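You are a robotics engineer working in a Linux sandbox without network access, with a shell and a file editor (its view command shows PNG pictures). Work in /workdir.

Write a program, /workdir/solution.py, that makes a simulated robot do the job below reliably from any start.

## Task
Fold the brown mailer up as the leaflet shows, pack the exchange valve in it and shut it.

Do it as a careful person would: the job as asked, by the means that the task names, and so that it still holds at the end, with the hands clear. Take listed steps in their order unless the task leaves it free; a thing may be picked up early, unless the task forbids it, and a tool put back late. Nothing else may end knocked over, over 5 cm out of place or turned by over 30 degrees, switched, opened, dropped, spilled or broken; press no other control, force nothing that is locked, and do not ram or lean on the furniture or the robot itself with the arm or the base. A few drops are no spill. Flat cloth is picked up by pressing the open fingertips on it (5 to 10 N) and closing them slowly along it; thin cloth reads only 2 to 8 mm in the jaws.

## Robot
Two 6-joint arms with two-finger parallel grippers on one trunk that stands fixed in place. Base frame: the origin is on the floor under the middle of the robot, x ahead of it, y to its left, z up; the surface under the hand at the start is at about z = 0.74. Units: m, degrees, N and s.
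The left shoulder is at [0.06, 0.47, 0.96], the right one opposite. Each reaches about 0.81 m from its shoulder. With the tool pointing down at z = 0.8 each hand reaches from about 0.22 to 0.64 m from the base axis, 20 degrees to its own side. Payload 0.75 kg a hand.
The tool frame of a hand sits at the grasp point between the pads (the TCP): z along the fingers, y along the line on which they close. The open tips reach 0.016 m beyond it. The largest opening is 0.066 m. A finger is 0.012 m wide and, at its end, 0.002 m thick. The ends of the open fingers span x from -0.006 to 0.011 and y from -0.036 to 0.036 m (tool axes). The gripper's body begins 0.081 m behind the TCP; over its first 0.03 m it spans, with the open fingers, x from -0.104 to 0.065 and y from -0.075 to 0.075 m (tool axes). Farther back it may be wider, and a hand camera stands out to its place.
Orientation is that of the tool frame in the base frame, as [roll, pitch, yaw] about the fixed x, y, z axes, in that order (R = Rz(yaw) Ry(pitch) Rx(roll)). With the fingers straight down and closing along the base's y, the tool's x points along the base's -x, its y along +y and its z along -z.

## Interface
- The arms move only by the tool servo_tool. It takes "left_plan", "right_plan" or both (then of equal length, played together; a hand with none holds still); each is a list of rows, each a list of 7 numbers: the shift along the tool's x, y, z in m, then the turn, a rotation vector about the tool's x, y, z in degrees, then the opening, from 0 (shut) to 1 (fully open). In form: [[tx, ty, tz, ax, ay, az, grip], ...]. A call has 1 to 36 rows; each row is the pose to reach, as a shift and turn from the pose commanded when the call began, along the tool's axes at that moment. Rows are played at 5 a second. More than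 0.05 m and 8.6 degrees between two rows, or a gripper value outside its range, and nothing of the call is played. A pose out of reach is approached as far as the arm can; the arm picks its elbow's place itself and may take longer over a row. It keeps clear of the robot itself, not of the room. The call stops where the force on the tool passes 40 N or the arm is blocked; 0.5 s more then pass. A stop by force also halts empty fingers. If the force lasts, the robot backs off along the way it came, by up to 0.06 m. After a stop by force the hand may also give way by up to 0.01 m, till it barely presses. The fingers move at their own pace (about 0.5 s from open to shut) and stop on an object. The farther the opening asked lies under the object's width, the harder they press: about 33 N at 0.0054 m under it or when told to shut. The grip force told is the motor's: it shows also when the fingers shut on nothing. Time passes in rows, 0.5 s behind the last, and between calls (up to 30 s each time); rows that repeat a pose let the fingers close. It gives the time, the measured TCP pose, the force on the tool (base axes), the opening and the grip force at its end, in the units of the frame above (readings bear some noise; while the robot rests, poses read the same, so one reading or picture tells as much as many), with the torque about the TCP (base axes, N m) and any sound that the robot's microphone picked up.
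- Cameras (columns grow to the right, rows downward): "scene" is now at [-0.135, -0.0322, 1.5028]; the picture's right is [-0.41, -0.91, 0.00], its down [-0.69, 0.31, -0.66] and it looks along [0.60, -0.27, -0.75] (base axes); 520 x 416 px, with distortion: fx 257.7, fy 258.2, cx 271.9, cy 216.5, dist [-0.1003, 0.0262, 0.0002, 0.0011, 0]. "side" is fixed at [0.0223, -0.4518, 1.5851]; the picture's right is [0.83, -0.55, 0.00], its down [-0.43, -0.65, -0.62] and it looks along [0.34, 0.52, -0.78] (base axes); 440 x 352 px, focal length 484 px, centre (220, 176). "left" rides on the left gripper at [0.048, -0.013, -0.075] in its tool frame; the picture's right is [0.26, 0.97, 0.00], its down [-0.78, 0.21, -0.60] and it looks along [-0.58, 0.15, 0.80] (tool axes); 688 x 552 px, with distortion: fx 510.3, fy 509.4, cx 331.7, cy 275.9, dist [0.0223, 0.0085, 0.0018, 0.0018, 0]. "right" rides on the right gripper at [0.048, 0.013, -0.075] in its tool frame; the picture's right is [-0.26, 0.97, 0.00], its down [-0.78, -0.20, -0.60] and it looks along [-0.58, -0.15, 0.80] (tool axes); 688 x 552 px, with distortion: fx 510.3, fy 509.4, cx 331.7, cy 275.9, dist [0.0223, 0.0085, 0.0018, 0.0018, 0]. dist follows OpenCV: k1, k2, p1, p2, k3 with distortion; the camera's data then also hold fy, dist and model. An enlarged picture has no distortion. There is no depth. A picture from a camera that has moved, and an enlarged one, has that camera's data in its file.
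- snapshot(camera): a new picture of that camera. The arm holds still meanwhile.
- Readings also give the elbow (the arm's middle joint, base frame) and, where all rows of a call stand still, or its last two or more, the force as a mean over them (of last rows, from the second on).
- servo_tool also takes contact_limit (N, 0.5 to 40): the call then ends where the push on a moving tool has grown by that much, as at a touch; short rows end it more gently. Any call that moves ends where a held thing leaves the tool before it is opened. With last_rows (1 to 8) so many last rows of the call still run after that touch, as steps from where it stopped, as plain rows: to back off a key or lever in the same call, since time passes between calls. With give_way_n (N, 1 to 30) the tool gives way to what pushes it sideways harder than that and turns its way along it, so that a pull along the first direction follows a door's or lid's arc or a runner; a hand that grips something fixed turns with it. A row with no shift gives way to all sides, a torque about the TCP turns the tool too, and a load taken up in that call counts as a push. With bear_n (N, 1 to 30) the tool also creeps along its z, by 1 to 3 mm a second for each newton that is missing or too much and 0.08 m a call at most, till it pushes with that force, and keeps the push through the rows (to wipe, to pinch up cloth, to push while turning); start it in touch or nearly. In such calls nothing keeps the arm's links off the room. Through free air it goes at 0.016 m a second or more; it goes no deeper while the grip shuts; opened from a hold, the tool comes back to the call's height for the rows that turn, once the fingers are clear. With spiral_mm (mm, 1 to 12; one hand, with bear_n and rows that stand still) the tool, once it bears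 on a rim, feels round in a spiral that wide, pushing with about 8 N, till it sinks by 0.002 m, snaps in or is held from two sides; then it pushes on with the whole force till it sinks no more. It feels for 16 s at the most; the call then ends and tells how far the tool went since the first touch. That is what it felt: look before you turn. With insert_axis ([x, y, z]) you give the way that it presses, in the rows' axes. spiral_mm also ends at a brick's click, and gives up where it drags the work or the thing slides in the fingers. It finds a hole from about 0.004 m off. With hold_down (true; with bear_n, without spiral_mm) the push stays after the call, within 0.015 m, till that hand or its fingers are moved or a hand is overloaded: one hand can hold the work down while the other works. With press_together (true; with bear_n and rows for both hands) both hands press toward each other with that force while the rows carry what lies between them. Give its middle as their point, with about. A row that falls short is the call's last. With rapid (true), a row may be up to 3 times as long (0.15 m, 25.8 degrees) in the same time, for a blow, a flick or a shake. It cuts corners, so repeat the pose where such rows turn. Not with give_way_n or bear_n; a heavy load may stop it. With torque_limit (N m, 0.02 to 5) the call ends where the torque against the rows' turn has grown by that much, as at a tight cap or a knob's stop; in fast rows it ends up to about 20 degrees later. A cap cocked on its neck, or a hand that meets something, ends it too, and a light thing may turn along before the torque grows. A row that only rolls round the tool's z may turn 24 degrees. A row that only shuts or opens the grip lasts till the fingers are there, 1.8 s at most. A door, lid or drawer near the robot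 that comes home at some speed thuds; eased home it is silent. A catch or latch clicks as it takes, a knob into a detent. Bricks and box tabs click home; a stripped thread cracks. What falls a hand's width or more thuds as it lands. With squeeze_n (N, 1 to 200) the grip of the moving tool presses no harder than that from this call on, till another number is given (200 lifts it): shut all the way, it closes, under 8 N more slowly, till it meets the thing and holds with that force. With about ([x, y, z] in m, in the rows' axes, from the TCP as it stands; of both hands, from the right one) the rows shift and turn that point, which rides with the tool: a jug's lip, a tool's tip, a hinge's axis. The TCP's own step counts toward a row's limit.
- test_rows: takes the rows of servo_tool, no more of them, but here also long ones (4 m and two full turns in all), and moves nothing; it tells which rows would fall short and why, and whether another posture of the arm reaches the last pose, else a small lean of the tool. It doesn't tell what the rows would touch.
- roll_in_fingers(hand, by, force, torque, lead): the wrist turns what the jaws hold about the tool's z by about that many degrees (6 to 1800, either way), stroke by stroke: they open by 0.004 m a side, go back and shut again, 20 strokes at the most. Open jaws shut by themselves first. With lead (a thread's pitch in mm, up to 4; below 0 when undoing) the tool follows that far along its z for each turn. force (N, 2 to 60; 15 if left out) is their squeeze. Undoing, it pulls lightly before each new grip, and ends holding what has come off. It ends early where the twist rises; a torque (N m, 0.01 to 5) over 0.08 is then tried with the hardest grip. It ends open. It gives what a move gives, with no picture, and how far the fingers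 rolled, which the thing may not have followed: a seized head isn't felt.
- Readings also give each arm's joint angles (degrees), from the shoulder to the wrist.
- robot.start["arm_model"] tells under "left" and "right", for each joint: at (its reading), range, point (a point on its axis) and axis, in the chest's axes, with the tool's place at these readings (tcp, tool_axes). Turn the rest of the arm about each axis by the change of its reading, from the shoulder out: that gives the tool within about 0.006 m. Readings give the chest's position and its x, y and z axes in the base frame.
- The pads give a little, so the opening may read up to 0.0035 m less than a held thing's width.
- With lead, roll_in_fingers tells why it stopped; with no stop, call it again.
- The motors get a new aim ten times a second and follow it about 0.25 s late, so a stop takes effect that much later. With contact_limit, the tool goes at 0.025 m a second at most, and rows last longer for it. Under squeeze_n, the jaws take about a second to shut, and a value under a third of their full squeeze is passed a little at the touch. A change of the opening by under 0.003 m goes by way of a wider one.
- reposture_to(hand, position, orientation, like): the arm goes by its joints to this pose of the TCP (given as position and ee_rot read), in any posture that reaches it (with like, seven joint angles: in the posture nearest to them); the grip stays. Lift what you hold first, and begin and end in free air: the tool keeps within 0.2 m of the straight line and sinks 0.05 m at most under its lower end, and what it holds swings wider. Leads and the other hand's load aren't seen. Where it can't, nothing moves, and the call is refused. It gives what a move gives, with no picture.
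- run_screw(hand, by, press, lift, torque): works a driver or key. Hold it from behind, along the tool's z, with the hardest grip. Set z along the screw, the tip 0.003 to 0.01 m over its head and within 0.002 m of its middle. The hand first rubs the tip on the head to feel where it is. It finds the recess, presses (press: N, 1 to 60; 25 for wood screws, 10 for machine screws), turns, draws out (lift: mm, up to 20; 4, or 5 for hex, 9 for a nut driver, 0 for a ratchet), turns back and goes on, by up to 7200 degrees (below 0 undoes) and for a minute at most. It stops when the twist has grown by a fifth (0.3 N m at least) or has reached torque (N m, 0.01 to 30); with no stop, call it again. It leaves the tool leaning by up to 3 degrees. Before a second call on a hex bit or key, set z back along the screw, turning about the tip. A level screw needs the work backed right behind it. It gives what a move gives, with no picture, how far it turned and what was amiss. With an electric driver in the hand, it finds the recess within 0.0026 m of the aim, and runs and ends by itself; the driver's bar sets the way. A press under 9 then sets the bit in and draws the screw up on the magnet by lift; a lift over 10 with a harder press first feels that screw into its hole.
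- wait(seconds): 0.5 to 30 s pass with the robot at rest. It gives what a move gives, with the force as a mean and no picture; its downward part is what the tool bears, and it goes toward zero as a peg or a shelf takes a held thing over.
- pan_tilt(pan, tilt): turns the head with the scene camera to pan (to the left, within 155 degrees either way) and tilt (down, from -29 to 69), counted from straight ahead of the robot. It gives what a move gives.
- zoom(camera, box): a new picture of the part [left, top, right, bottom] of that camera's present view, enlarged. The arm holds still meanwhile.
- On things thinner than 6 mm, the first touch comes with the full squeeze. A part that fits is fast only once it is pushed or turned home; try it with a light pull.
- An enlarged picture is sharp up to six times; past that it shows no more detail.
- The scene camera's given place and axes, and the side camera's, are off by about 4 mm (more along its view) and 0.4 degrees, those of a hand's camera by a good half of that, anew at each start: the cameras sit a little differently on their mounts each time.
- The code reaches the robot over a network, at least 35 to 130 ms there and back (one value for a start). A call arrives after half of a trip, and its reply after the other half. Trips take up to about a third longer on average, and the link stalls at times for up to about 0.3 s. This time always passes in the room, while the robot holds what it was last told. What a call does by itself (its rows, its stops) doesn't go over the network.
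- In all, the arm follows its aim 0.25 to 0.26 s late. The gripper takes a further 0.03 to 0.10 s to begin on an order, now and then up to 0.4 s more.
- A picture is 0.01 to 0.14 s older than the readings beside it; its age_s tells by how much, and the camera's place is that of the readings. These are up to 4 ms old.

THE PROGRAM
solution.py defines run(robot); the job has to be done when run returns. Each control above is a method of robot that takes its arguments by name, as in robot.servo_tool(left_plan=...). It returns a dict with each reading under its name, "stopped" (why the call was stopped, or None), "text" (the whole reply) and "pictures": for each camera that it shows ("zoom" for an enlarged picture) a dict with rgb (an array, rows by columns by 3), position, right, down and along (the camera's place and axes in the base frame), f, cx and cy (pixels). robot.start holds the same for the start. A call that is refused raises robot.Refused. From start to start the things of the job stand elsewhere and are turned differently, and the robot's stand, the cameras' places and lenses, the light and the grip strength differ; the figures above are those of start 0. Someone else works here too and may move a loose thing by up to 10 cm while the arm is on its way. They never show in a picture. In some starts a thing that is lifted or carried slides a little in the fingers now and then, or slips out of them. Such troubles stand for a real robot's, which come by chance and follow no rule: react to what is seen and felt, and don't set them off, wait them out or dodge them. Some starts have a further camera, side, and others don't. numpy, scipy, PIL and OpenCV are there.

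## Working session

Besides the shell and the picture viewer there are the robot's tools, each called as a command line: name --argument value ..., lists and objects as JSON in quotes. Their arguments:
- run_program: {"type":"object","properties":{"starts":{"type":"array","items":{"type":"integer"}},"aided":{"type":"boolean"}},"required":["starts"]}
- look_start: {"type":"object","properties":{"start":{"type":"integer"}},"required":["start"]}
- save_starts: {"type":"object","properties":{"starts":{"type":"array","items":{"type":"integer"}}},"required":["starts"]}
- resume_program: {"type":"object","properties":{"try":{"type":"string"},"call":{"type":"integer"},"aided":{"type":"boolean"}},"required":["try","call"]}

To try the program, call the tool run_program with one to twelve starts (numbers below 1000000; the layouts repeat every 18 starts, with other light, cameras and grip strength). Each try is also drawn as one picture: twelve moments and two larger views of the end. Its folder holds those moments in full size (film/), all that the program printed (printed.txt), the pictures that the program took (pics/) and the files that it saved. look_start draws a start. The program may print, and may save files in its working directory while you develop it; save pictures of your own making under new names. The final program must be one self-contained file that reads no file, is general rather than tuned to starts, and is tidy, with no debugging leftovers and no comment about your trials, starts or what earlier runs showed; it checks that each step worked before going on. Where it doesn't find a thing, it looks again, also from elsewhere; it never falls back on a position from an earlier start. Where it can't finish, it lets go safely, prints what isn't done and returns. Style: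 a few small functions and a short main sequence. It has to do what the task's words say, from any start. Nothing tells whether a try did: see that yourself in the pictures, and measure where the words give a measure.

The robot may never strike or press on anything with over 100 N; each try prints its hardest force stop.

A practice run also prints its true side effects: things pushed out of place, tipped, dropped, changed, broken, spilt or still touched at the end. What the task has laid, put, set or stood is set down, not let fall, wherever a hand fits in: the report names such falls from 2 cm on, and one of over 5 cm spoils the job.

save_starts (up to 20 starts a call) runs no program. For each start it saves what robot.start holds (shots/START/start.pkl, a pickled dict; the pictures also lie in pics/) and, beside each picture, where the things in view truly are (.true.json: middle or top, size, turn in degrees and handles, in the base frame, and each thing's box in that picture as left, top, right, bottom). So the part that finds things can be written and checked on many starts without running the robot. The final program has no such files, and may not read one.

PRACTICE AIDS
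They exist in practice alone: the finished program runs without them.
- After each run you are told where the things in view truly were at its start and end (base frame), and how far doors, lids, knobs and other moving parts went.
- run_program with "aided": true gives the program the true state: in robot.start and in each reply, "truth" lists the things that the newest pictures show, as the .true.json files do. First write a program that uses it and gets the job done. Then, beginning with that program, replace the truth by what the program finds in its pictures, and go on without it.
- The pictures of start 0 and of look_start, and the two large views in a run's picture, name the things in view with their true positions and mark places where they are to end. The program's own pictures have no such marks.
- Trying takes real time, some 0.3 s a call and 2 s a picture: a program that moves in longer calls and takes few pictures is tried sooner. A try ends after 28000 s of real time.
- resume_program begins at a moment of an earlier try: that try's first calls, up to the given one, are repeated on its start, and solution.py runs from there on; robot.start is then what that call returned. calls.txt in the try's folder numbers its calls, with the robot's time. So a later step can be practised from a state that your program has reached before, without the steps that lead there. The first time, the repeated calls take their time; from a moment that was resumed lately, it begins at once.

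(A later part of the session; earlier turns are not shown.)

```bash
cd /workdir; cat w/lib3.py; echo ------; cat w/v1.py; echo ------; cat w/v2.py; echo ------; cat w/v10.py; echo -----; cat p/e7.py; echo ----; cat w/dry.py; cat w/pr.sh; cat w/z.py
```

```text
import sys,glob,time,pickle; sys.path.insert(0,'/workdir/w')
exec(''.join(open(f).read() for f in ['/workdir/p/a_base.py']+sorted(glob.glob('/workdir/p/b_*.py'))))
from data import *; from vis import sheet,load
np.set_printoptions(linewidth=200,suppress=True,precision=2)
def xyyaw(T): return vec(T[0,3],T[1,3],np.degrees(np.arctan2(T[1,0],T[0,0])))
def draw(p,view,z=1):
    im=cv2.resize(np.clip(p.rgb*180,0,255).astype(np.uint8),None,fx=z,fy=z,interpolation=cv2.INTER_CUBIC); o=Outline(p,*view)
    for u,s in zip(o.at,o.support()): cv2.circle(im,tuple(np.round(((u+.5)*z-.5)*16).astype(int)),20,(0,255,0) if s>0 else (255,0,0) if s<0 else (0,0,255),-1,cv2.LINE_AA,4)
    return im
------
exec(open('/workdir/w/lib3.py').read())
ims=[]; OUT={}
for k in STARTS:
    st,D,T=dataset(k); m=T['brown mailer']; t=time.time()
    P=[Picture(D[0][1]),Picture(D[1][1])]
    B,s=search_blank(P[0]); t1=time.time()-t
    def model(x): return [(p.pose@pose(x[:3],turn(x[3:6])),B@pose((*x[6:8],0),rz(x[8])),{}) for p in P]
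    x=fit(P,model,vec(4,4,6,.4,.4,.4,50,50,20),(12,8,5,3,2,2))
    V=model(x); print(k,'%.2f'%s,xyyaw(B),xyyaw(V[0][1])-(1000*m['centre'][0],1000*m['centre'][1],m['yaw']),x,[round(agreement([p],[v]),2) for p,v in zip(P,V)],[np.median(Outline(p,*v).search(3)[0]).round(2) for p,v in zip(P,V)],'%.1f %.1f'%(t1,time.time()-t))
    ims.append(draw(P[1],V[1])); OUT[k]=V[0][1],pose(x[:3],turn(x[3:6]))
sheet(ims[2:6],'w/a.png',2,640); pickle.dump(OUT,open('w/blank.pkl','wb'))
------
exec(open('/workdir/w/lib3.py').read())
BL=pickle.load(open('w/blank.pkl','rb')); ims=[]; rs=np.random.RandomState(0)
SP=vec(2,1,1,4,4,4,8,8,4,2.5,2.5,2.5,.25,.25,.25)
F=place(400,0,-90); s=RIGHT
work=[(pose((128,0,0),tool(s,25)),0),(pose((100,-30,30),ry(10)@tool(s,0,12,90)),1),(pose((219,0,0),ry(45)@tool(s,0,0,90)),1),(pose((111,60,130),tool(s,78)),1),(pose((22,-20,0),tool(s,32,0,70)),0),(pose((40,-70,30),tool(s,0,-20)),0)]
WQ=[joints_for(s,F@T)[fl] for T,fl in work]
for k in STARTS:
    st,D,T=dataset(k); B=BL[k][0]
    for s in SIDES:
        arm=Arm(s,st); d=[(Picture(p),arm.read(r)) for n,p,r in D if n==NAME[s]]; del d[3]
        M=[np.linalg.inv(chain(s,q)[0])@p.pose for p,q in d]; P=[p for p,q in d]
        def mk(idx): return lambda x:[(pose(x[6:9])@chain(s,d[i][1]+x[:6])[0]@M[i]@pose(x[9:12],turn(x[12:])),B,{}) for i in idx]
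        model=mk(range(8)); t=time.time()
        R=(90,70,50,35,24,16,10,6,4,3,2,2)
        x=fit(P,model,SP,R); t=time.time()-t
        tip=lambda x:np.array([chain(s,q+x[:6])[0][:3,3]+x[6:9] for q in WQ])
        loo=[abs(tip(fit([P[i] for i in range(8) if i!=j],mk([i for i in range(8) if i!=j]),SP,(2,2),x))-tip(x)).max() for j in range(8)]
        basin=[abs(tip(fit(P,model,SP,R,np.r_[rs.randn(9)*SP[:9]*.7,np.zeros(6)]))-tip(x)).max()<1 for j in range(3)]
        print(k,NAME[s][0],x.round(1),'agree %.2f'%agreement(P,model(x)),'res',np.array([np.median(abs(Outline(p,*v).search(3)[0])) for p,v in zip(P,model(x))]).round(1),'loo',np.round(loo,1),sum(basin),'%.1fs'%t)
        if k==12 and s==RIGHT: ims=[draw(p,v) for p,v in zip(P,model(x))]
sheet(ims[:6],'w/a.png',3,430)
------
exec(open('/workdir/w/lib3.py').read())
exec(open('/workdir/p/dev.py').read().split('_call=')[0])
BL=pickle.load(open('w/blank.pkl','rb')); W=BL[4][0]@np.linalg.inv(place(320,21,-83.5)); rs=np.random.RandomState(0); ims=[]
for i,o in enumerate(pickle.load(open('w/set4.pkl','rb'))):
    if sys.argv[1:] and str(i) not in sys.argv[1:]: continue
    if not sys.argv[1:] and i%2: continue
    p=Picture(load(o['fn']),BL[4][1]); B=W@place(*o['p']); A={k:o['a'].get(k,0) for k in PANELS}; t=time.time()
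    ch=[k for k in A if A[k]>5]; ch=[ch[j] for j in rs.permutation(len(ch))[:3]]
    b,a=track([p],shifted(B,rs.randn(3)*(5,5,2)),{k:v+rs.randn()*2*(v>5) for k,v in A.items()},[{k:A[k]+rs.randn()*7 for k in PANELS if k in ch}])
    print(i,o['fn'][14:17]+':'+o['fn'][-12:-9],xyyaw(np.linalg.inv(B)@b).round(1),'%.2f'%agreement([p],[(p.pose,b,a)]),' '.join('%s%s%d%+d'%(SHORT[k],'=' if k in o['seen'] else '~',A[k],round(a[k]-A[k])) for k in a if abs(a[k]-A[k])>3),'%.1fs'%(time.time()-t))
    ims.append(draw(p,(p.pose,b,a),2)[100:700,150:900])
if sys.argv[1:]: sheet(ims,'w/a.png',2,645)
-----
VIEWS=((35,-5,125,-20,25,-90),(35,15,120,-85,-15,-55),(80,15,115,-80,40,-140),(55,25,70,-25,95,-70),(50,30,70,10,90,25),(85,-5,110,-20,70,10),(85,15,120,75,-50,90),(60,5,115,30,30,-60))
def run(robot):
    c=Cell(robot); c.box=place(360,0,-90); D=[]
    for s in SIDES: enter(c,s,tool(s,25))
    c.call('pan_tilt',pan=0,tilt=52)
    def shot(control,**a):
        r=c.call(control,**a); D.append((control,a,r))
    shot('zoom',camera='scene',box=[140,110,400,318])
    m=c.truth['brown mailer']; B=place(1000*m['centre'][0],1000*m['centre'][1],m['yaw'])
    p=robot.start['pictures']['scene']; z=D[0][2]['pictures']['zoom']
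    def px(P):
        d=P/1000-np.array(z['position']); return p['cx']+p['f']*(d@z['right'])/(d@z['along']),p['cy']+p['f']*(d@z['down'])/(d@z['along'])
    u,v=px(carry(B,(0,70,0))); shot('zoom',camera='scene',box=[int(u-70),int(v-56),int(u+70),int(v+56)])
    u,v=px(1000*vec(*c.truth['exchange valve']['centre'])); shot('zoom',camera='scene',box=[int(u-43),int(v-35),int(u+43),int(v+35)])
    s=LEFT
    for q in VIEWS[:7]+VIEWS[5::-1]:
        c.jump(s,chain(s,vec(*q))[0],q[4]<0); shot('snapshot',camera=NAME[s])
        c.call('wait',seconds=1); shot('snapshot',camera=NAME[s])
        T=c.aim(s); c.move({s:[dict(T=T@pose((10,10,-15),turn((4,-4,5)))),dict(T=T,speed=40),dict(rows=3)]}); shot('snapshot',camera=NAME[s])
    enter(c,s,tool(s,25))
    shot('zoom',camera='scene',box=[140,110,400,318])
    pickle.dump(({k:v for k,v in robot.start.items()},D),open('data.pkl','wb'))
----
# dry run: joints, slab, table, hand-hand
import sys,pickle,inspect; sys.path.insert(0,'/workdir/w')
import clear
import glob
from scipy.spatial import cKDTree
src=''.join(open(f).read() for f in ['/workdir/p/a_base.py','/workdir/p/c_steps.py']+sys.argv[1:2]); exec(src)
st=pickle.load(open('/workdir/shots/4/start.pkl','rb')); LOG={}
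class Rob:
    start=st
    def __getattr__(s,n): return lambda **k:{'stopped':None}
Cell.tips=Cell.aim
_o=Arm.order
def order(a):
    fn=[f.function for f in inspect.stack(0) if f.filename=='<string>']; step=fn[fn.index('run')-1]; c=C
    L=LOG.setdefault((step,a.side,'F' if a.q[4]<0 else 'N'),dict(q=[],step=0,slab=999,tab=999,hh=999)); L['q'].append(a.q)
    if 'jump' not in fn: L['step']=max(L['step'],abs(a.q-getattr(a,'prev',a.q)).max())
    a.prev=a.q
    G=lambda b:{k:carry(b.true_pose(b.q),v[::7]) for k,v in clear.gripper(b.side,b.grip).items()}
    g=G(a); W=np.vstack(list(g.values())); d=np.hypot(np.maximum(W[:,0]-176,0),np.maximum(W[:,2]-835,0)).min()
    if d<L['slab']: L['slab']=d; L['sw']=np.round(c.aim(a.side)[:3,3]).astype(int).tolist()
    Pb=carry(np.linalg.inv(c.box),W)
    for n in ('lid','flap',('wing',1),('wing',-1)):
        if c.angles.get('back',0)>50:
            d=clear.pdist(Pb,n,{'back':88})
            if d<L.get('lid',99): L['lid']=d; L['lw']=np.round(c.aim(a.side)[:3,3]).astype(int).tolist()
    L['tab']=min(L['tab'],min(v[:,2].min() for k,v in g.items() if k not in('tip','fing'))-740)
    o=G(c.arms[-a.side]); O=np.vstack(list(o.values())); d,i=cKDTree(W).query(O); j=d.argmin()
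    if d[j]<L['hh']:
        nm=lambda g,i:np.concatenate([[k]*len(v) for k,v in g.items()])[i]
        L['hh']=d[j]; L['who']='%s-%s at %s'%(nm(g,i[j]),nm(o,j),np.round(c.aim(a.side)[:3,3]).astype(int).tolist())
    return _o(a)
Arm.order=order
def setup(r):
    global C; C=Cell(r); C.angles={k:0 for k in PANELS}; C.box=place(320,20,-85); C.valve=place(491,-175,6)
    if sys.argv[2:]:
        arms,rest=pickle.loads(pickle.load(open(glob.glob('/workdir/runs/%03d_*'%int(sys.argv[2]))[0]+'/states.pkl','rb'))[int(sys.argv[3])])
        for s in SIDES: vars(C.arms[s]).update(arms[s])
        vars(C).update(rest)
        if 'truth' in rest:
            t=rest['truth']; m=t['brown mailer']; C.box=place(1000*m['centre'][0],1000*m['centre'][1],m['yaw'])
            C.angles={k:t[n]['now'] for k in PANELS for n in ['%s'%({'front':'front wall','back':'back wall','flap':'tuck flap'}.get(k,k) if isinstance(k,str) else NAME[k[1]]+' '+{'outer':'outer wall','top':'wall top','inner':'inner wall','wing':'lid wing'}.get(k[0],k[0]))] if n in t}
    return C
def look(c,tag='',**k): c.angles.update({"lid":{"back":56},"front":{"front":88},"back":{"back":84},"flap":{"flap":50,"lid":0}}.get(tag,{}))
trace=lambda c,w,*a,**k:c.move(w)
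tell=peek=fine=close_up=lambda *a:None
try: run(Rob())
except Trouble as e: print('TROUBLE',e,[np.round(a.q) for a in C.arms.values()])
for k,L in LOG.items():
    q=np.array(L['q']); print(*k,'q1max %d'%q[:,1].max(),'q3 %d..%d q4 %d..%d q5 %d..%d'%tuple(np.c_[q.min(0),q.max(0)][3:].ravel()),'q2max %d step %d slab %d table %d hands %d'%(q[:,2].max(),L['step'],L['slab'],L['tab'],L['hh']),L['who'] if L['hh']<30 else '','SLAB %s'%L['sw'] if L['slab']<20 else '','LID %d %s'%(L['lid'],L['lw']) if L.get('lid',99)<12 else '')
#!/bin/bash
grep -v '^ *File\|^ *\^\|^ *~\|^    ' /workdir/runs/$(printf %03d $1)_*/printed.txt | cut -c1-200
# z.py run [idx...] : contact sheet of zoom pictures of a run (negative idx from the end)
import sys,glob,cv2,numpy as np
d=glob.glob('/workdir/runs/%03d_*'%int(sys.argv[1]))[0]; F=sorted(glob.glob(d+'/pics/*.png')); F=[x for x in F if '/000_' not in x]
print(len(F),'pics'); F=[F[int(i)] for i in sys.argv[2:]] or F[-6:]
n=len(F); cols=1 if n==1 else 2 if n<=4 else 3; w=min(800,1290//cols); h=w*4//5
S=np.zeros((h*((n+cols-1)//cols),w*cols,3),np.uint8)
for i,x in enumerate(F):
    im=cv2.resize(cv2.imread(x),(w,h),interpolation=cv2.INTER_AREA); cv2.putText(im,x.split('/')[-1][:-4],(4,14),0,.5,(0,0,255),1); S[i//cols*h:i//cols*h+h,i%cols*w:i%cols*w+w]=im
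cv2.imwrite('/workdir/w/a.png',S)
```

```bash
cd /workdir; ls runs | tail -30; ls shots/0 shots/0/pics; w/pr.sh 060 | tail -90; cat p/e6.py
```

```text
040_start4
041_start4
042_start4
043_start4
044_start4
045_start4
046_start4
047_start4
048_start4
049_start4
050_start4
051_start4
052_start4
053_start4
054_start4
055_start4
056_start4
057_start4
058_start4
059_start4
060_start4
061_start0
061_start12
061_start16
061_start2
061_start4
061_start6
061_start7
061_start9
062_start4
shots/0:
pics
start.pkl

shots/0/pics:
000_left.json
000_left.png
000_left.true.json
000_right.json
000_right.png
000_right.true.json
000_scene.json
000_scene.png
000_scene.true.json
000_side.json
000_side.png
000_side.true.json
115 resumed box [435.0, 9.0, -96.3] front=85 back=83 Lfe=90 Lbe=90 Lo=90 Lt=69 Li=109 Lw=2 Rfe=92 Rbe=79
116 above box [435.0, 9.0, -96.3] front=85 back=83 Lfe=90 Lbe=90 Lo=90 Lt=69 Li=109 Lw=2 Rfe=92 Rbe=79 |l err[-1, 1, -1] F[0, 1, 2] w0.0
117 touch box [435.0, 9.0, -96.3] front=85 back=83 Lfe=90 Lbe=90 Lo=90 Lt=69 Li=109 Lw=2 Rfe=92 Rbe=79 |l err[-1, 1, 0] F[0, -4, 3] w0.0
118 press10 box [435.0, 9.0, -96.4] front=85 back=83 Lfe=90 Lbe=90 Lo=90 Lt=70 Li=109 Lw=2 Rfe=92 Rbe=79 |l err[0, 1, 0] F[-3, -4, 13] w0.0
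119 press18 box [436.0, 9.0, -96.4] front=85 back=83 Lfe=90 Lbe=90 Lo=90 Lt=70 Li=109 Lw=2 Rfe=92 Rbe=79 |l err[-1, 1, 0] F[-2, -3, 22] w0.0
120 press25 box [436.0, 9.0, -96.6] front=85 back=83 Lfe=90 Lbe=90 Lo=90 Lt=70 Li=109 Lw=2 Rfe=92 Rbe=79 |l err[-1, 1, 0] F[-3, -7, 29] w0.0
121 press32 box [436.0, 9.0, -96.6] front=85 back=83 Lfe=90 Lbe=90 Lo=90 Lt=70 Li=109 Lw=2 Rfe=92 Rbe=79 |l err[-1, 1, 0] F[-2, -4, 36] w0.0
122 wait box [436.0, 9.0, -96.6] front=85 back=83 Lfe=90 Lbe=90 Lo=90 Lt=70 Li=108 Lw=2 Rfe=92 Rbe=79 |l err[-1, 2, 0] F[-3, -5, 36] w0.0
124 side box [436.0, 9.0, -96.6] front=85 back=83 Lfe=90 Lbe=90 Lo=90 Lt=70 Li=109 Lw~2 Rfe=92 Rbe=79
VIEWS=((35,-5,125,-20,25,-90),(35,15,120,-85,-15,-55),(80,15,115,-80,40,-140),(55,25,70,-25,95,-70),(50,30,70,10,90,25),(85,-5,110,-20,70,10),(85,15,120,75,-50,90),(60,5,115,30,30,-60))
def run(robot):
    c=Cell(robot); c.box=place(360,0,-90); D=[]
    for s in SIDES: enter(c,s,tool(s,25))
    c.call('pan_tilt',pan=0,tilt=52)
    def shot(control,**a):
        r=c.call(control,**a); D.append((control,a,r))
    shot('zoom',camera='scene',box=[140,110,400,318])
    m=c.truth['brown mailer']; B=place(1000*m['centre'][0],1000*m['centre'][1],m['yaw'])
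    p=robot.start['pictures']['scene']; z=D[0][2]['pictures']['zoom']
    def px(P):
        d=P/1000-np.array(z['position']); return p['cx']+p['f']*(d@z['right'])/(d@z['along']),p['cy']+p['f']*(d@z['down'])/(d@z['along'])
    u,v=px(carry(B,(0,70,0))); shot('zoom',camera='scene',box=[int(u-70),int(v-56),int(u+70),int(v+56)])
    u,v=px(1000*vec(*c.truth['exchange valve']['centre'])); shot('zoom',camera='scene',box=[int(u-43),int(v-35),int(u+43),int(v+35)])
    for s in SIDES:
        for k,q in enumerate(VIEWS):
            c.jump(s,chain(s,vec(*q))[0],q[4]<0); shot('snapshot',camera=NAME[s])
            if k==2: c.call('wait',seconds=.5); shot('snapshot',camera=NAME[s])
        enter(c,s,tool(s,25))
    shot('zoom',camera='scene',box=[140,110,400,318])
    pickle.dump(({k:v for k,v in robot.start.items()},D),open('data.pkl','wb'))
```

```bash
cd /workdir; w/pr.sh 60 | tail -100; cat w/data.py; cat runs/060_start4/printed.txt | grep "^    *[0-9]* \(pinch\|slid\|open\|pressed\|off\)"
```

```text
4 start box [320.0, 21.0, -83.5] 
6 grip box [320.0, 21.0, -83.5]  |r err[0, 0, 1] F[1, -1, 4] w35.4
7 set box [320.0, 21.0, -83.5]  |r err[1, -3, 1] F[1, -6, 6] w35.3
10 aside box [320.0, 21.0, -83.5] 
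16 dragged box [320.0, 3.0, -89.8] 
21 push 1.3 box [321.0, 3.0, -90.0]  |l err[0, -1, 1] F[-15, -6, 8] w41.2 |r err[1, 0, -1] F[14, -8, 22] w0.0
22 pried box [321.0, 4.0, -90.0] Lw=35 |l err[-1, 0, -2] F[-7, 3, 0] w40.8 |r err[0, 0, 0] F[14, -8, 20] w0.0
27 wing box [322.0, 5.0, -89.8] Lw=12
31 pinch box [323.0, 6.0, -89.3] Lw=35 |l err[-1, -1, -2] F[-2, -4, 1] w1.9 |r err[0, 0, -1] F[4, -1, 18] w0.0
32 80 box [323.0, 6.0, -89.1] back=76 lid=5 |l err[0, 2, 0] F[2, 5, -3] w1.9 |r err[0, 0, -1] F[4, -1, 18] w0.0
33 slid box [403.0, 8.0, -93.6] back=71 lid=9 Lw=4 |l err[0, -3, -2] F[-2, -4, 3] w1.9 |r err[-5, -8, 0] F[5, -5, 10] w0.0
36 over box [411.0, -2.0, -94.0] back=139 lid=15 Lbe=-4 Lw=-13 |l err[0, 3, 8] F[-2, -1, 10] w2.1
38 off box [414.0, 3.0, -97.0] back=83 Lw=2 Rbe=-3 |l err[1, 2, 1] F[0, 4, -3] w39.8
40 back box [414.0, 3.0, -96.5] 
42 tipped box [419.0, 3.0, -96.0] tilt17 z0.759 back=70 Lw=4 |l err[0, 0, 0] F[0, -8, 1] w2.0
44 both box [419.0, 4.0, -96.5] tilt16 z0.758 front=14 |l err[0, 1, 0] F[0, -6, 1] w2.0 |r err[1, 0, 0] F[3, 0, 3] w2.3
50 pried box [415.0, 5.0, -97.2] front~106 back~83 Lw=2
55 over box [416.0, 6.0, -97.2] front=138 back=80 Lfe=-2 Rfe=-3 |l err[2, -5, 2] F[-8, -10, 9] w25.7 |r err[-1, 1, 0] F[4, -2, 17] w0.0
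59 front box [417.0, 7.0, -97.2] front~82
63 back box [420.0, 15.0, -95.0] front=59 back=82 Lbe=146 Rfe=-6 |l err[-1, 1, 2] F[-2, -3, 3] w0.0
67 front box [421.0, 16.0, -95.0] back=76 Lbe=84 |l err[3, -3, -1] F[2, 3, -1] w0.0
71 ears box [423.0, 16.0, -95.2] 
75 back box [424.0, 15.0, -95.0] front=66 back=82 Rbe=136 |r err[2, 1, 0] F[4, -3, 2] w0.0
79 front box [424.0, 15.0, -95.2] back=76 Rfe=155 Rbe=79 |r err[0, 0, -1] F[4, -1, 2] w0.0
83 ears box [426.0, 13.0, -95.2] Rfe=92
91 push 1.4 box [428.0, 12.0, -96.8] front=83 back=83 |l err[0, -2, 1] F[-11, -2, 3] w41.1 |r err[2, 2, -1] F[15, -4, 26] w0.0
92 pried box [428.0, 12.0, -97.0] Lt=15 Li=28 |l err[-3, -2, -3] F[-8, -1, 3] w40.5 |r err[2, 2, -1] F[14, -3, 24] w0.0
94 free box [428.0, 12.0, -97.0] Li=9
95 outer up box [429.0, 12.0, -97.2] Lt=12 |l err[2, -3, 0] F[-1, -3, 1] w0.0
96 arc box [429.0, 12.0, -97.2]  |l err[-4, -6, -15] F[-1, -3, 2] w0.0
97 bar box [429.0, 13.0, -97.2] front=76 Lfe=-2 |l err[-2, -13, -28] F[0, 1, 1] w0.0
98 bar box [429.0, 13.0, -97.2] front=74 |l err[-3, -15, -29] F[0, 1, 1] w0.0
99 off box [429.0, 13.0, -97.2]  |l err[1, 1, 0] F[1, 3, -2] w0.0
100 up box [429.0, 13.0, -97.2]  |l err[-1, -2, -1] F[-2, -3, 2] w64.4
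   101 pinch o0.1 t11.9 i9.5 sum21.5 tab x218.03 z24.71 w0.0 gf21 tips[-101.4, -34.1, 19.5] F[3, 4, -2] 
   102 slid o0.0 t11.9 i9.5 sum21.4 tab x218.07 z24.50 w0.0 gf21 tips[-105.6, -40.3, 6.1] F[-5, -5, 20] 
   103 open o0.0 t11.9 i9.5 sum21.4 tab x218.07 z24.50 w19.8 gf0 tips[-100.3, -39.9, 7.0] F[-1, -1, 0] 
   104 pressed o0.0 t11.9 i9.5 sum21.4 tab x218.07 z24.50 w0.0 gf23 tips[-102.7, -28.0, 25.2] F[0, 0, 1] 
   105 off o0.0 t11.9 i9.5 sum21.4 tab x218.07 z24.50 w0.0 gf22 tips[-289.7, -13.5, 202.2] F[0, 2, -2] UNSEEN
107 side box [430.0, 14.0, -97.2] 
115 push 1.5 box [431.0, 13.0, -97.0] front=78 |l err[0, 1, 0] F[-12, -5, 28] w0.0 |r err[0, 0, 0] F[15, -4, 10] w41.1
116 pried box [431.0, 13.0, -97.0] Rt=15 Ri=28 |l err[0, 1, 0] F[-11, -6, 27] w0.0 |r err[3, 0, -4] F[8, -1, 2] w40.7
118 free box [431.0, 13.0, -97.0] Ri=10
119 outer up box [432.0, 13.0, -96.6] back=80 Rbe=90 Ro=90 Rt=8 Ri=22 |r err[1, 0, -1] F[4, -3, 1] w0.0
120 arc box [432.0, 13.0, -96.6] Rfe=97 Rbe=95 Rt=67 Ri=41 |r err[-1, 0, 1] F[2, -3, 12] w0.0
121 bar box [432.0, 13.0, -96.4] Rfe=100 Rbe=101 Ro=92 Ri=39 |r err[-3, 0, 1] F[2, 0, 21] w0.0
122 bar box [432.0, 13.0, -96.7] front=81 Lfe=-4 Rt=71 Ri=36 |r err[-3, 0, 0] F[4, 0, 22] w0.0
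123 off box [432.0, 13.0, -96.8] Rfe=92 Rbe=80 Ro=52 Rt=40 Ri=19 |r err[-1, 0, -1] F[-3, 2, -2] w0.0
124 up box [432.0, 13.0, -96.7] Rbe=87 Ro=81 Rt=62 Ri=28 |r err[2, 1, 0] F[2, -2, 2] w64.3
   125 pinch o90.3 t62.0 i117.6 sum269.9 tab x92.05 z3.37 w8.1 gf28 tips[95.1, -34.8, 27.8] F[-2, 2, 4] 
   126 slid o90.2 t64.1 i115.7 sum270.0 tab x92.15 z3.16 w8.9 gf14 tips[95.7, -34.5, 13.0] F[-3, 2, 20] 
   127 open o89.8 t61.4 i112.1 sum263.3 tab x85.80 z3.88 w19.6 gf0 tips[95.5, -36.1, 12.6] F[0, -1, 0] 
   128 pressed o51.9 t38.1 i80.0 sum170.0 tab x75.75 z64.12 w0.0 gf20 tips[86.4, -13.1, 64.1] F[-3, 1, 26] 
   129 off o49.8 t38.1 i67.6 sum155.5 tab x82.08 z77.06 w0.0 gf19 tips[289.7, -13.6, 201.2] F[0, 3, -1] 
131 side box [432.0, 13.0, -96.3] back~83 Rfe=89 Rbe=81 Ro=50 Rt=38 Ri=68
133 grip box [432.0, 13.0, -96.3]  |r err[0, 0, 1] F[2, -5, 2] w35.2
134 set box [432.0, 13.0, -96.4]  |r err[0, -1, 0] F[0, -1, 8] w35.2
136 packed box [432.0, 13.0, -96.4] 
138 flap held box [432.0, 13.0, -96.0]  |r err[1, 2, -2] F[4, -2, 6] w2.0
139 100 box [432.0, 13.0, -96.0] back=80 lid=6 flap=98 Rbe=80 |r err[1, 2, 0] F[4, -1, 8] w2.0
143 wing held box [432.0, 12.0, -97.0] back=83 lid=2 flap=53 |l err[2, -1, -1] F[0, -2, 1] w2.1 |r err[2, 2, -1] F[0, 0, 0] w2.0
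144 slid box [409.0, 1.0, -91.0] back=90 lid=-3 Lfe=-3 Rbe=87 |l err[0, -1, 1] F[1, 4, -4] w1.8 |r err[1, 0, -1] F[-4, 5, 1] w2.0
145 105 box [406.0, -1.0, -91.0] back=87 Lw=104 Rbe=84 |l err[1, -1, 0] F[-4, -2, 2] w2.2 |r err[3, 1, 0] F[-3, 4, 1] w2.0
148 155 box [406.0, -1.0, -90.0] flap=52 Lw=157 |l err[-2, 2, -1] F[-5, -4, 2] w16.1 |r err[3, 0, -1] F[1, 1, 4] w2.0
149 155 box [405.0, -1.0, -90.0]  |l err[4, -3, -2] F[-2, -2, 1] w18.7 |r err[2, -2, -1] F[1, 1, 4] w2.0
152 flap box [404.0, -1.0, -89.8] Lw=92 Rbe=82
154 flap held box [404.0, -1.0, -90.0] back=84 lid=2 flap=55 |l err[1, 3, 2] F[-1, 0, 8] w1.8
156 wing held box [402.0, -1.0, -90.9]  |l err[2, 3, 2] F[-3, -1, 8] w2.0 |r err[2, 4, -1] F[2, -1, 0] w1.8
157 105 box [402.0, -1.0, -91.0] back=82 lid=4 Ro=55 Rt=42 Ri=71 Rw=103 |l err[3, 2, 2] F[1, 1, 9] w2.0 |r err[2, 1, -2] F[4, 0, 0] w2.2
160 155 box [402.0, -1.0, -91.4] back=85 Ro=52 Ri=68 Rw=153 |l err[3, 2, 2] F[-3, -1, 8] w2.0 |r err[5, 5, -1] F[4, -3, 1] w17.5
161 155 box [402.0, -1.0, -91.4]  |l err[3, 1, 2] F[-3, 0, 10] w2.0 |r err[4, 5, 0] F[4, -1, 2] w17.5
164 flap box [402.0, -1.0, -91.4] Ro=46 Rt=40 Rw=94
167 ready box [401.0, -1.0, -92.1]  |l err[0, 0, 1] F[7, 7, 2] w0.1 |r err[2, 3, 2] F[-3, 8, -2] w0.2
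168 r3 box [401.0, -1.0, -92.1] back=92 lid=12 flap=56 Rbe=88 Ro=44 Rw=91 |l err[1, 0, 1] F[6, 5, 2] w0.1 |r err[0, 1, 2] F[-3, 5, -2] w0.2
169 r6 box [401.0, -1.0, -92.1] lid=22 flap=76 |l err[0, -1, 6] F[2, 1, 6] w0.1 |r err[0, 1, 2] F[-3, 5, -2] w0.2
170 r9 box [402.0, -2.0, -91.0] lid=34 flap=83 |l err[2, -2, 7] F[1, -1, 6] w0.1 |r err[0, 1, 2] F[-3, 5, -2] w0.2
171 r12 box [410.0, -3.0, -91.0] lid=52 flap=78 |l err[3, -8, -4] F[-1, -5, 6] w0.1 |r err[1, 2, 3] F[-3, 6, -3] w0.2
172 r15 box [410.0, -3.0, -91.0] lid=62 |l err[4, -8, -3] F[0, -5, 6] w0.1 |r err[1, 3, 2] F[-2, 9, -4] w0.2
173 r18 box [412.0, -3.0, -91.0] lid=72 flap=76 |l err[4, -7, -1] F[-1, -7, 4] w0.1 |r err[2, 4, 3] F[-3, 10, -2] w0.2
174 r21 box [413.0, -4.0, -92.0] front=89 lid=82 flap=70 |l err[3, -4, 0] F[2, -4, 4] w0.1 |r err[3, 3, 4] F[0, 4, -2] w0.2
175 r24 box [413.0, -4.0, -93.0] front=92 lid=85 |l err[3, -3, 1] F[1, -4, 5] w0.1 |r err[3, 3, 4] F[0, 5, -1] w0.2
176 in box [413.0, -4.0, -93.0]  |l err[2, -3, 0] F[-1, -4, 5] w0.1
177 let box [413.0, -4.0, -93.0] front=83 lid=75 flap=58 |l err[-1, 0, -2] F[3, 2, -2] w0.1
178 pressed box [418.0, 1.0, -99.0] front=92 back=89 lid=82 flap=79 Rbe=85 |l err[5, -10, -2] F[2, -2, 3] w0.1
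180 shut box [422.0, 2.0, -99.1] flap=55 Rbe=82
182 end box [422.0, 2.0, -99.1] front~92 back~89 lid~82 flap=55 Lfe=-3 Lbe=84 Lt=12 Li=10 Lw=92 Rfe=89 Rbe=82 Ro=44 Rt=40 Ri=67 Rw=91
import pickle,glob,numpy as np
def dataset(k,run=61):
    d=f'/workdir/runs/{run:03d}_start{k}'; st,D=pickle.load(open(d+'/data.pkl','rb')); S=pickle.load(open(d+'/states.pkl','rb'))
    out=[]; it=iter(D); n=1
    while (n,'r') in S:
        r=S[n,'r']; n+=1
        if 'left_position' in r: last=r
        else: c,a,x=next(it); out.append((a['camera'],list(x['pictures'].values())[0],last))
    T={t['name']:t for t in D[0][2]['truth']}
    return st,out,T
STARTS=(0,2,4,6,7,9,12,16)
   101 pinch o0.1 t11.9 i9.5 sum21.5 tab x218.03 z24.71 w0.0 gf21 tips[-101.4, -34.1, 19.5] F[3, 4, -2] 
   102 slid o0.0 t11.9 i9.5 sum21.4 tab x218.07 z24.50 w0.0 gf21 tips[-105.6, -40.3, 6.1] F[-5, -5, 20] 
   103 open o0.0 t11.9 i9.5 sum21.4 tab x218.07 z24.50 w19.8 gf0 tips[-100.3, -39.9, 7.0] F[-1, -1, 0] 
   104 pressed o0.0 t11.9 i9.5 sum21.4 tab x218.07 z24.50 w0.0 gf23 tips[-102.7, -28.0, 25.2] F[0, 0, 1] 
   105 off o0.0 t11.9 i9.5 sum21.4 tab x218.07 z24.50 w0.0 gf22 tips[-289.7, -13.5, 202.2] F[0, 2, -2] UNSEEN
   125 pinch o90.3 t62.0 i117.6 sum269.9 tab x92.05 z3.37 w8.1 gf28 tips[95.1, -34.8, 27.8] F[-2, 2, 4] 
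   126 slid o90.2 t64.1 i115.7 sum270.0 tab x92.15 z3.16 w8.9 gf14 tips[95.7, -34.5, 13.0] F[-3, 2, 20] 
   127 open o89.8 t61.4 i112.1 sum263.3 tab x85.80 z3.88 w19.6 gf0 tips[95.5, -36.1, 12.6] F[0, -1, 0] 
   128 pressed o51.9 t38.1 i80.0 sum170.0 tab x75.75 z64.12 w0.0 gf20 tips[86.4, -13.1, 64.1] F[-3, 1, 26] 
   129 off o49.8 t38.1 i67.6 sum155.5 tab x82.08 z77.06 w0.0 gf19 tips[289.7, -13.6, 201.2] F[0, 3, -1] 
```

```bash
cd /workdir; cat runs/053_start4/printed.txt | cut -c1-220; echo; cat runs/054_start4/printed.txt | cut -c1-220; cat w/clear.py
```

```text
92 resumed box [433.0, 9.0, -94.3] front~70 back~77 Lfe=85 Lbe=80 Lw=2 Rfe=92 Rbe=79
95 held box [433.0, 9.0, -94.3] front=70 back=77 Lfe=85 Lbe=80 Lw~2 Rfe=92 Rbe=79
99 squared box [435.0, 7.0, -95.9] front=87 back=83 Lfe=85 Lbe=80 Lw~2 Rfe=92 Rbe=79
102 push 1.5 box [435.0, 8.0, -95.9] front=87 back=83 Lfe=85 Lbe=80 Lw=2 Rfe=92 Rbe=79 |l err[-1, -1, 0] F[-10, -4, 2] w41.4 |r err[2, 2, -1] F[14, -2, 26] w0.0
103 pried box [435.0, 8.0, -95.8] front=87 back=83 Lfe=85 Lbe=80 Lt=14 Li=32 Lw=2 Rfe=92 Rbe=79 |l err[-3, 0, -2] F[-9, 0, 4] w40.0 |r err[2, 3, -1] F[14, -3, 25] w0.0
105 free box [435.0, 8.0, -95.8] front=87 back=83 Lfe=85 Lbe=80 Li=11 Lw=2 Rfe=92 Rbe=79
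106 outer up box [435.0, 8.0, -95.9] front=86 back=80 Lfe=90 Lbe=90 Lo=90 Lt=9 Li=24 Lw=2 Rfe=92 Rbe=79 |l err[0, 0, -1] F[-2, -4, 2] w0.2
107 arc box [435.0, 8.0, -95.9] front=86 back=81 Lfe=94 Lbe=95 Lo=91 Lt=73 Li=36 Lw=2 Rfe=92 Rbe=79 |l err[0, 1, 1] F[-2, -5, 13] w0.2
108 bar box [435.0, 8.0, -95.9] front=85 back=82 Lfe=105 Lbe=98 Lo=91 Lt=78 Li=31 Lw=2 Rfe=92 Rbe=79 |l err[1, 1, 1] F[-5, -5, 24] w0.2
109 bar box [436.0, 8.0, -96.1] front=86 back=83 Lfe=103 Lbe=97 Lo=91 Lt=82 Li=26 Lw=2 Rfe=92 Rbe=79 |l err[1, 1, 0] F[-7, -5, 24] w0.2
110 off box [436.0, 8.0, -96.1] front=86 back=83 Lfe=85 Lbe=82 Lo=52 Lt=47 Li=16 Lw=2 Rfe=92 Rbe=79 |l err[-1, 1, 1] F[1, 4, -2] w0.2
111 up box [436.0, 8.0, -96.0] front=85 back=81 Lfe=88 Lbe=87 Lo=79 Lt=70 Li=23 Lw=2 Rfe=92 Rbe=79 |l err[0, -1, -2] F[-2, -2, 2] w64.4
112 pinch box [436.0, 8.0, -96.1] front=85 back=83 Lfe=89 Lbe=90 Lo=89 Lt=73 Li=99 Lw=2 Rfe=92 Rbe=79 |l err[1, 3, 3] F[3, 1, 10] w12.5 |r err[1, 3, -1] F[6, -1, 25] w0.0
   112 pinch o89.3 t73.3 i99.1 sum261.7 tab x84.15 z2.89 w12.5 gf29 tips[-94.8, -35.0, 29.7] F[3, 1, 10] 
   113 low o90.2 t68.7 i111.3 sum270.2 tab x92.15 z2.68 w8.5 gf23 tips[-96.7, -22.9, 21.9] F[-5, -9, 3] 
   [heard: click, click]
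   114 slid o90.2 t79.7 i100.7 sum270.6 tab x92.22 z1.46 w8.5 gf14 tips[-96.8, -20.7, 8.7] F[-1, -2, 18] 
   115 open o89.6 t78.5 i100.7 sum268.8 tab x91.01 z1.67 w19.7 gf0 tips[-95.6, -19.2, 7.5] F[-1, 0, 0] 
   116 pressed o89.7 t90.1 i90.4 sum270.2 tab x92.21 z0.32 w0.0 gf23 tips[-90.1, -11.5, 60.4] F[2, 2, 25] 
   117 off o89.5 t89.3 i90.0 sum268.8 tab x90.97 z0.45 w0.0 gf23 tips[-291.3, -13.3, 202.6] F[0, 1, -1] 
119 side box [436.0, 9.0, -96.1] front~85 back~84 Lfe=90 Lbe=90 Lo=90 Lt=89 Li=90 Lw=2 Rfe=92 Rbe=79
122 held box [436.0, 9.0, -95.6] front=85 back=84 Lfe=90 Lbe=90 Lo=90 Lt=89 Li=90 Lw=2 Rfe=92 Rbe=79
126 squared box [437.0, 9.0, -95.3] front=85 back=91 Lfe=90 Lbe=90 Lo=90 Lt=89 Li=90 Lw=2 Rfe=92 Rbe=79
129 push 1.6 box [437.0, 9.0, -95.3] front=85 back=91 Lfe=90 Lbe=90 Lo=90 Lt=89 Li=90 Lw~2 Rfe=92 Rbe=79 |l err[1, -2, 0] F[-10, -5, 26] w0.0 |r err[-1, 1, 1] F[11, -1, 7] w40.5
130 pried box [437.0, 9.0, -95.3] front=85 back=91 Lfe=90 Lbe=90 Lo=90 Lt=89 Li=90 Lw~2 Rfe=92 Rbe=79 Rt=22 Ri=18 |l err[1, -1, 0] F[-10, -6, 27] w0.0 |r err[4, 1, -4] F[9, 0, 2] w40.8
132 free box [437.0, 9.0, -95.3] front=85 back=91 Lfe=90 Lbe=90 Lo=90 Lt=89 Li=90 Lw~2 Rfe=92 Rbe=79 Rt=6 Ri=3
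133 outer up box [438.0, 9.0, -94.6] front=85 back=87 Lfe=90 Lbe=90 Lo=90 Lt=89 Li=90 Lw~2 Rfe=92 Rbe=89 Ro=88 Rt=19 Ri=11 |r err[2, 1, 1] F[3, -1, 2] w0.0
134 arc box [438.0, 9.0, -94.7] front=85 back=87 Lfe=90 Lbe=90 Lo=90 Lt=89 Li=90 Lw~2 Rfe=93 Rbe=90 Ro=90 Rt=94 Ri=15 |r err[0, 0, -1] F[4, -4, 13] w0.0
135 bar box [438.0, 9.0, -94.7] front=86 back=87 Lfe=90 Lbe=90 Lo=90 Lt=89 Li=90 Lw~2 Rfe=93 Rbe=92 Ro=91 Rt=96 Ri=14 |r err[0, 0, -2] F[8, -4, 24] w0.0
136 bar box [438.0, 9.0, -95.0] front=86 back=87 Lfe=90 Lbe=90 Lo=90 Lt=89 Li=90 Lw~2 Rfe=91 Rbe=92 Ro=90 Rt=97 Ri=13 |r err[0, 0, -2] F[8, -3, 22] w0.0
137 off box [438.0, 9.0, -94.8] front=86 back=87 Lfe=90 Lbe=90 Lo=90 Lt=89 Li=90 Lw~2 Rfe=90 Rbe=85 Ro=51 Rt=56 Ri=6 |r err[0, 0, 0] F[-1, 3, -2] w0.0
138 up box [439.0, 9.0, -94.8] front=86 back=87 Lfe=90 Lbe=90 Lo=90 Lt=89 Li=90 Lw~2 Rfe=90 Rbe=88 Ro=76 Rt=83 Ri=9 |r err[2, 1, -1] F[2, -2, 2] w64.9
139 pinch box [439.0, 9.0, -95.0] front=86 back=87 Lfe=90 Lbe=90 Lo=90 Lt=89 Li=90 Lw~2 Rfe=89 Rbe=89 Ro=89 Rt=96 Ri=65 |l err[1, 0, 0] F[-3, -2, 27] w0.0 |r err[-6, 3, 2] F[-8, 3, 2] w18.8
   139 pinch o89.0 t95.8 i65.3 sum250.1 tab x72.55 z3.28 w18.8 gf29 tips[89.7, -35.8, 28.7] F[-8, 3, 2] 
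   140 low o90.3 t89.4 i72.3 sum252.0 tab x73.07 z3.24 w18.8 gf28 tips[88.9, -32.3, 29.2] F[11, -11, 11] 
   141 slid o90.1 t89.3 i72.7 sum252.1 tab x73.37 z3.24 w22.4 gf16 tips[87.8, -28.7, 19.3] F[4, -7, 27] 
   142 open o90.3 t85.5 i77.8 sum253.6 tab x74.67 z3.20 w21.8 gf8 tips[87.8, -28.5, 18.6] F[1, -4, 11] 
Traceback (most recent call last):
  File "solution.py", line 653, in run
    fold_side(c,s); let_go(c,-s); look(c,'side')
    ~~~~~~~~~^^^^^
  File "solution.py", line 601, in fold_side
    roll(c,s)
    ~~~~^^^^^
  File "solution.py", line 630, in roll
    c.move({s: [dict(by=vec(0, 0, 70), speed=100), dict(p=p + (0, 0, 20), R=R, grip=0), dict(p=p, speed=40), dict(force=(0, 0, -25), rows=4), dict(rows=10)]}); fine(c,s,'pressed')
    ~~~~~~^^^^^^^^^^^^^^^^^^^^^^^^^^^^^^^^^^^^^^^^^^^^^^^^^^^^^^^^^^^^^^^^^^^^^^^^^^^^^^^^^^^^^^^^^^^^^^^^^^^^^^^^^^^^^^^^^^^^^^^^^^^^^^^^^^^^^^^^^^^^^^^^^^^^
  File "solution.py", line 290, in move
    stopped = self.call('servo_tool', **plans, **options)['stopped']
              ~~~~~~~~~^^^^^^^^^^^^^^^^^^^^^^^^^^^^^^^^^^
  File "solution.py", line 315, in call_
    r=_call(self,control,**a); self.n=getattr(self,'n',0)+1
  File "solution.py", line 227, in call
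    reply = getattr(self.robot, control)(**arguments)
Refused: row 1 steps farther than a row can; nothing moved

134 resumed box [438.0, 9.0, -94.7] front=85 back=87 Lfe=90 Lbe=90 Lo=90 Lt=89 Li=90 Lw~2 Rfe=92 Rbe=89 Ro=88 Rt=19 Ri=11
135 arc box [438.0, 9.0, -94.7] front=85 back=87 Lfe=90 Lbe=90 Lo=90 Lt=89 Li=90 Lw~2 Rfe=94 Rbe=90 Ro=90 Rt=94 Ri=15 |r err[0, 0, -1] F[1, -3, 12] w0.0
136 bar box [438.0, 9.0, -94.7] front=86 back=87 Lfe=90 Lbe=90 Lo=90 Lt=89 Li=90 Lw~2 Rfe=95 Rbe=91 Ro=90 Rt=95 Ri=15 |r err[0, -1, -2] F[8, -3, 23] w0.0
137 bar box [438.0, 9.0, -95.0] front=86 back=87 Lfe=90 Lbe=90 Lo=90 Lt=89 Li=90 Lw~2 Rfe=94 Rbe=93 Ro=91 Rt=95 Ri=15 |r err[-1, 0, -1] F[7, -3, 24] w0.0
138 off box [438.0, 9.0, -94.8] front=86 back=87 Lfe=90 Lbe=90 Lo=90 Lt=89 Li=90 Lw~2 Rfe=92 Rbe=85 Ro=51 Rt=55 Ri=6 |r err[0, 0, 0] F[-2, 3, -1] w0.0
139 up box [439.0, 9.0, -94.8] front=86 back=87 Lfe=90 Lbe=90 Lo=90 Lt=89 Li=90 Lw~2 Rfe=92 Rbe=88 Ro=76 Rt=83 Ri=9 |r err[1, 1, -1] F[2, -3, 1] w64.8
   140 pinch o90.0 t68.2 i111.8 sum270.0 tab x92.17 z2.75 w8.0 gf28 tips[94.5, -34.9, 26.2] F[-6, 4, 0] 
   [heard: click, click]
   141 slid o89.6 t82.7 i97.7 sum270.0 tab x92.17 z1.18 w8.9 gf14 tips[94.6, -35.9, 13.3] F[-2, 1, 19] 
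   142 open o89.5 t82.6 i96.7 sum268.8 tab x91.03 z1.22 w19.8 gf0 tips[97.3, -38.2, 10.4] F[-1, 2, 0] 
   143 pressed o89.6 t95.0 i85.5 sum270.1 tab x92.23 z-0.23 w0.2 gf22 tips[89.1, -13.6, 59.5] F[1, -2, 25] 
   144 off o89.5 t94.9 i85.5 sum269.9 tab x92.12 z-0.21 w0.2 gf22 tips[289.9, -14.1, 198.8] F[-2, 4, 0] 
146 side box [437.0, 9.0, -94.1] front~86 back~86 Lfe=90 Lbe=90 Lo=90 Lt=89 Li=90 Lw=2 Rfe=90 Rbe=90 Ro=90 Rt=94 Ri=86
import sys; sys.path.insert(0,'/workdir/p')
from a_base import *
from scipy.spatial import cKDTree
def blk(x0,x1,y0,y1,d0,d1,s=5):
    g=np.stack(np.meshgrid(*[np.linspace(a,b,max(2,int(abs(b-a)/s)+1)) for a,b in((x0,x1),(y0,y1),(-d0,-d1))]),-1).reshape(-1,3); return g
def gripper(side,g):
    fing=np.vstack([blk(max(-28,-3.5-.36*d),min(28,8.5+.29*d),s*(g/2+min(7,.105*d)),s*(g/2+min(28,2+.4*d)),d,d,4) for d in range(30,91,4) for s in(1,-1)])
    tip=np.vstack([blk(-3.5-.36*d,8.5+.29*d,s*(g/2+.105*d),s*(g/2+2+.4*d),d,d,3) for d in range(0,30,3) for s in(1,-1)])
    return dict(tip=tip,fing=fing,rail=blk(-18,29,-75,75,90,116),cam=blk(29,62,13*side-11,13*side+11,87,107),mount=blk(-115,-38,-21,21,110,155),wrist=blk(-38,25,-26,26,116,235,8))
def cloud(side,T,g,box):
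    P={k:carry(T,v) for k,v in gripper(side,g).items()}
    q=joints_for(side,box@T)[0]; pts=carry(np.linalg.inv(box),chain(side,q)[1])
    ax=np.linspace(pts[2],pts[3],30); P['arm']=np.vstack([ax+d*25*e for e in np.eye(3) for d in(1,-1)])
    return P,q
def pdist(P,name,ang):
    L=carry(np.linalg.inv(folded(name,ang)),P); o=PANELS[name][3]; a=o; b=np.roll(o,-1,0); p=L[:,None,:2]
    t=np.clip(((p-a)*(b-a)).sum(-1)/((b-a)**2).sum(-1),0,1); d=np.linalg.norm(p-a-t[...,None]*(b-a),axis=-1).min(1)
    ins=(((a[:,1]>p[...,1])!=(b[:,1]>p[...,1]))&(p[...,0]<(b[:,0]-a[:,0])*(p[...,1]-a[:,1])/(b[:,1]-a[:,1]+1e-9)+a[:,0])).sum(1)%2
    return np.hypot(np.where(ins,0,d),np.maximum(abs(L[:,2]-1.5)-1.5,0)).min()
def report(tag,ang,hands,box=place(375,20,-90),lim=14,leaf=None,quiet=False):
    out=[]; C={}; qs=''
    for s,(T,g) in hands.items():
        try: C[s],q=cloud(s,T,g,box)
        except Trouble: out.append('%s UNREACHABLE'%NAME[s]); continue
        qs+=' q%s%s'%(NAME[s][0],np.round(q).astype(int).tolist())
        for k,P in C[s].items():
            W=carry(box,P); D={}
            if k not in('tip',): D['table']=P[:,2].min()
            D['slab']=np.hypot(np.maximum(W[:,0]-176,0),np.maximum(W[:,2]-835,0)).min()
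            if leaf: D['leaf']=((leaf-W[:,0])*.94+(W[:,2]-740)*.34).min()
            if k!='tip':
                for n in PANELS:
                    if abs(folded(n,ang)-np.eye(4)).max()>.01: D[n if isinstance(n,str) else NAME[n[1]][0].upper()+n[0]]=pdist(P,n,ang)
            out+=['%s.%s-%s %d'%(NAME[s][0],k,n,d) for n,d in D.items() if d<(lim if k!='fing' else min(lim,6))]
    if len(C)==2:
        t={k:cKDTree(v) for k,v in C[RIGHT].items()}
        d=min((t[b].query(P)[0].min(),a,b) for a,P in C[LEFT].items() for b in t)
        if d[0]<45: out.append('HANDS %d %s-%s'%d)
    print(tag,'' if quiet else qs,'|',', '.join(out))
```

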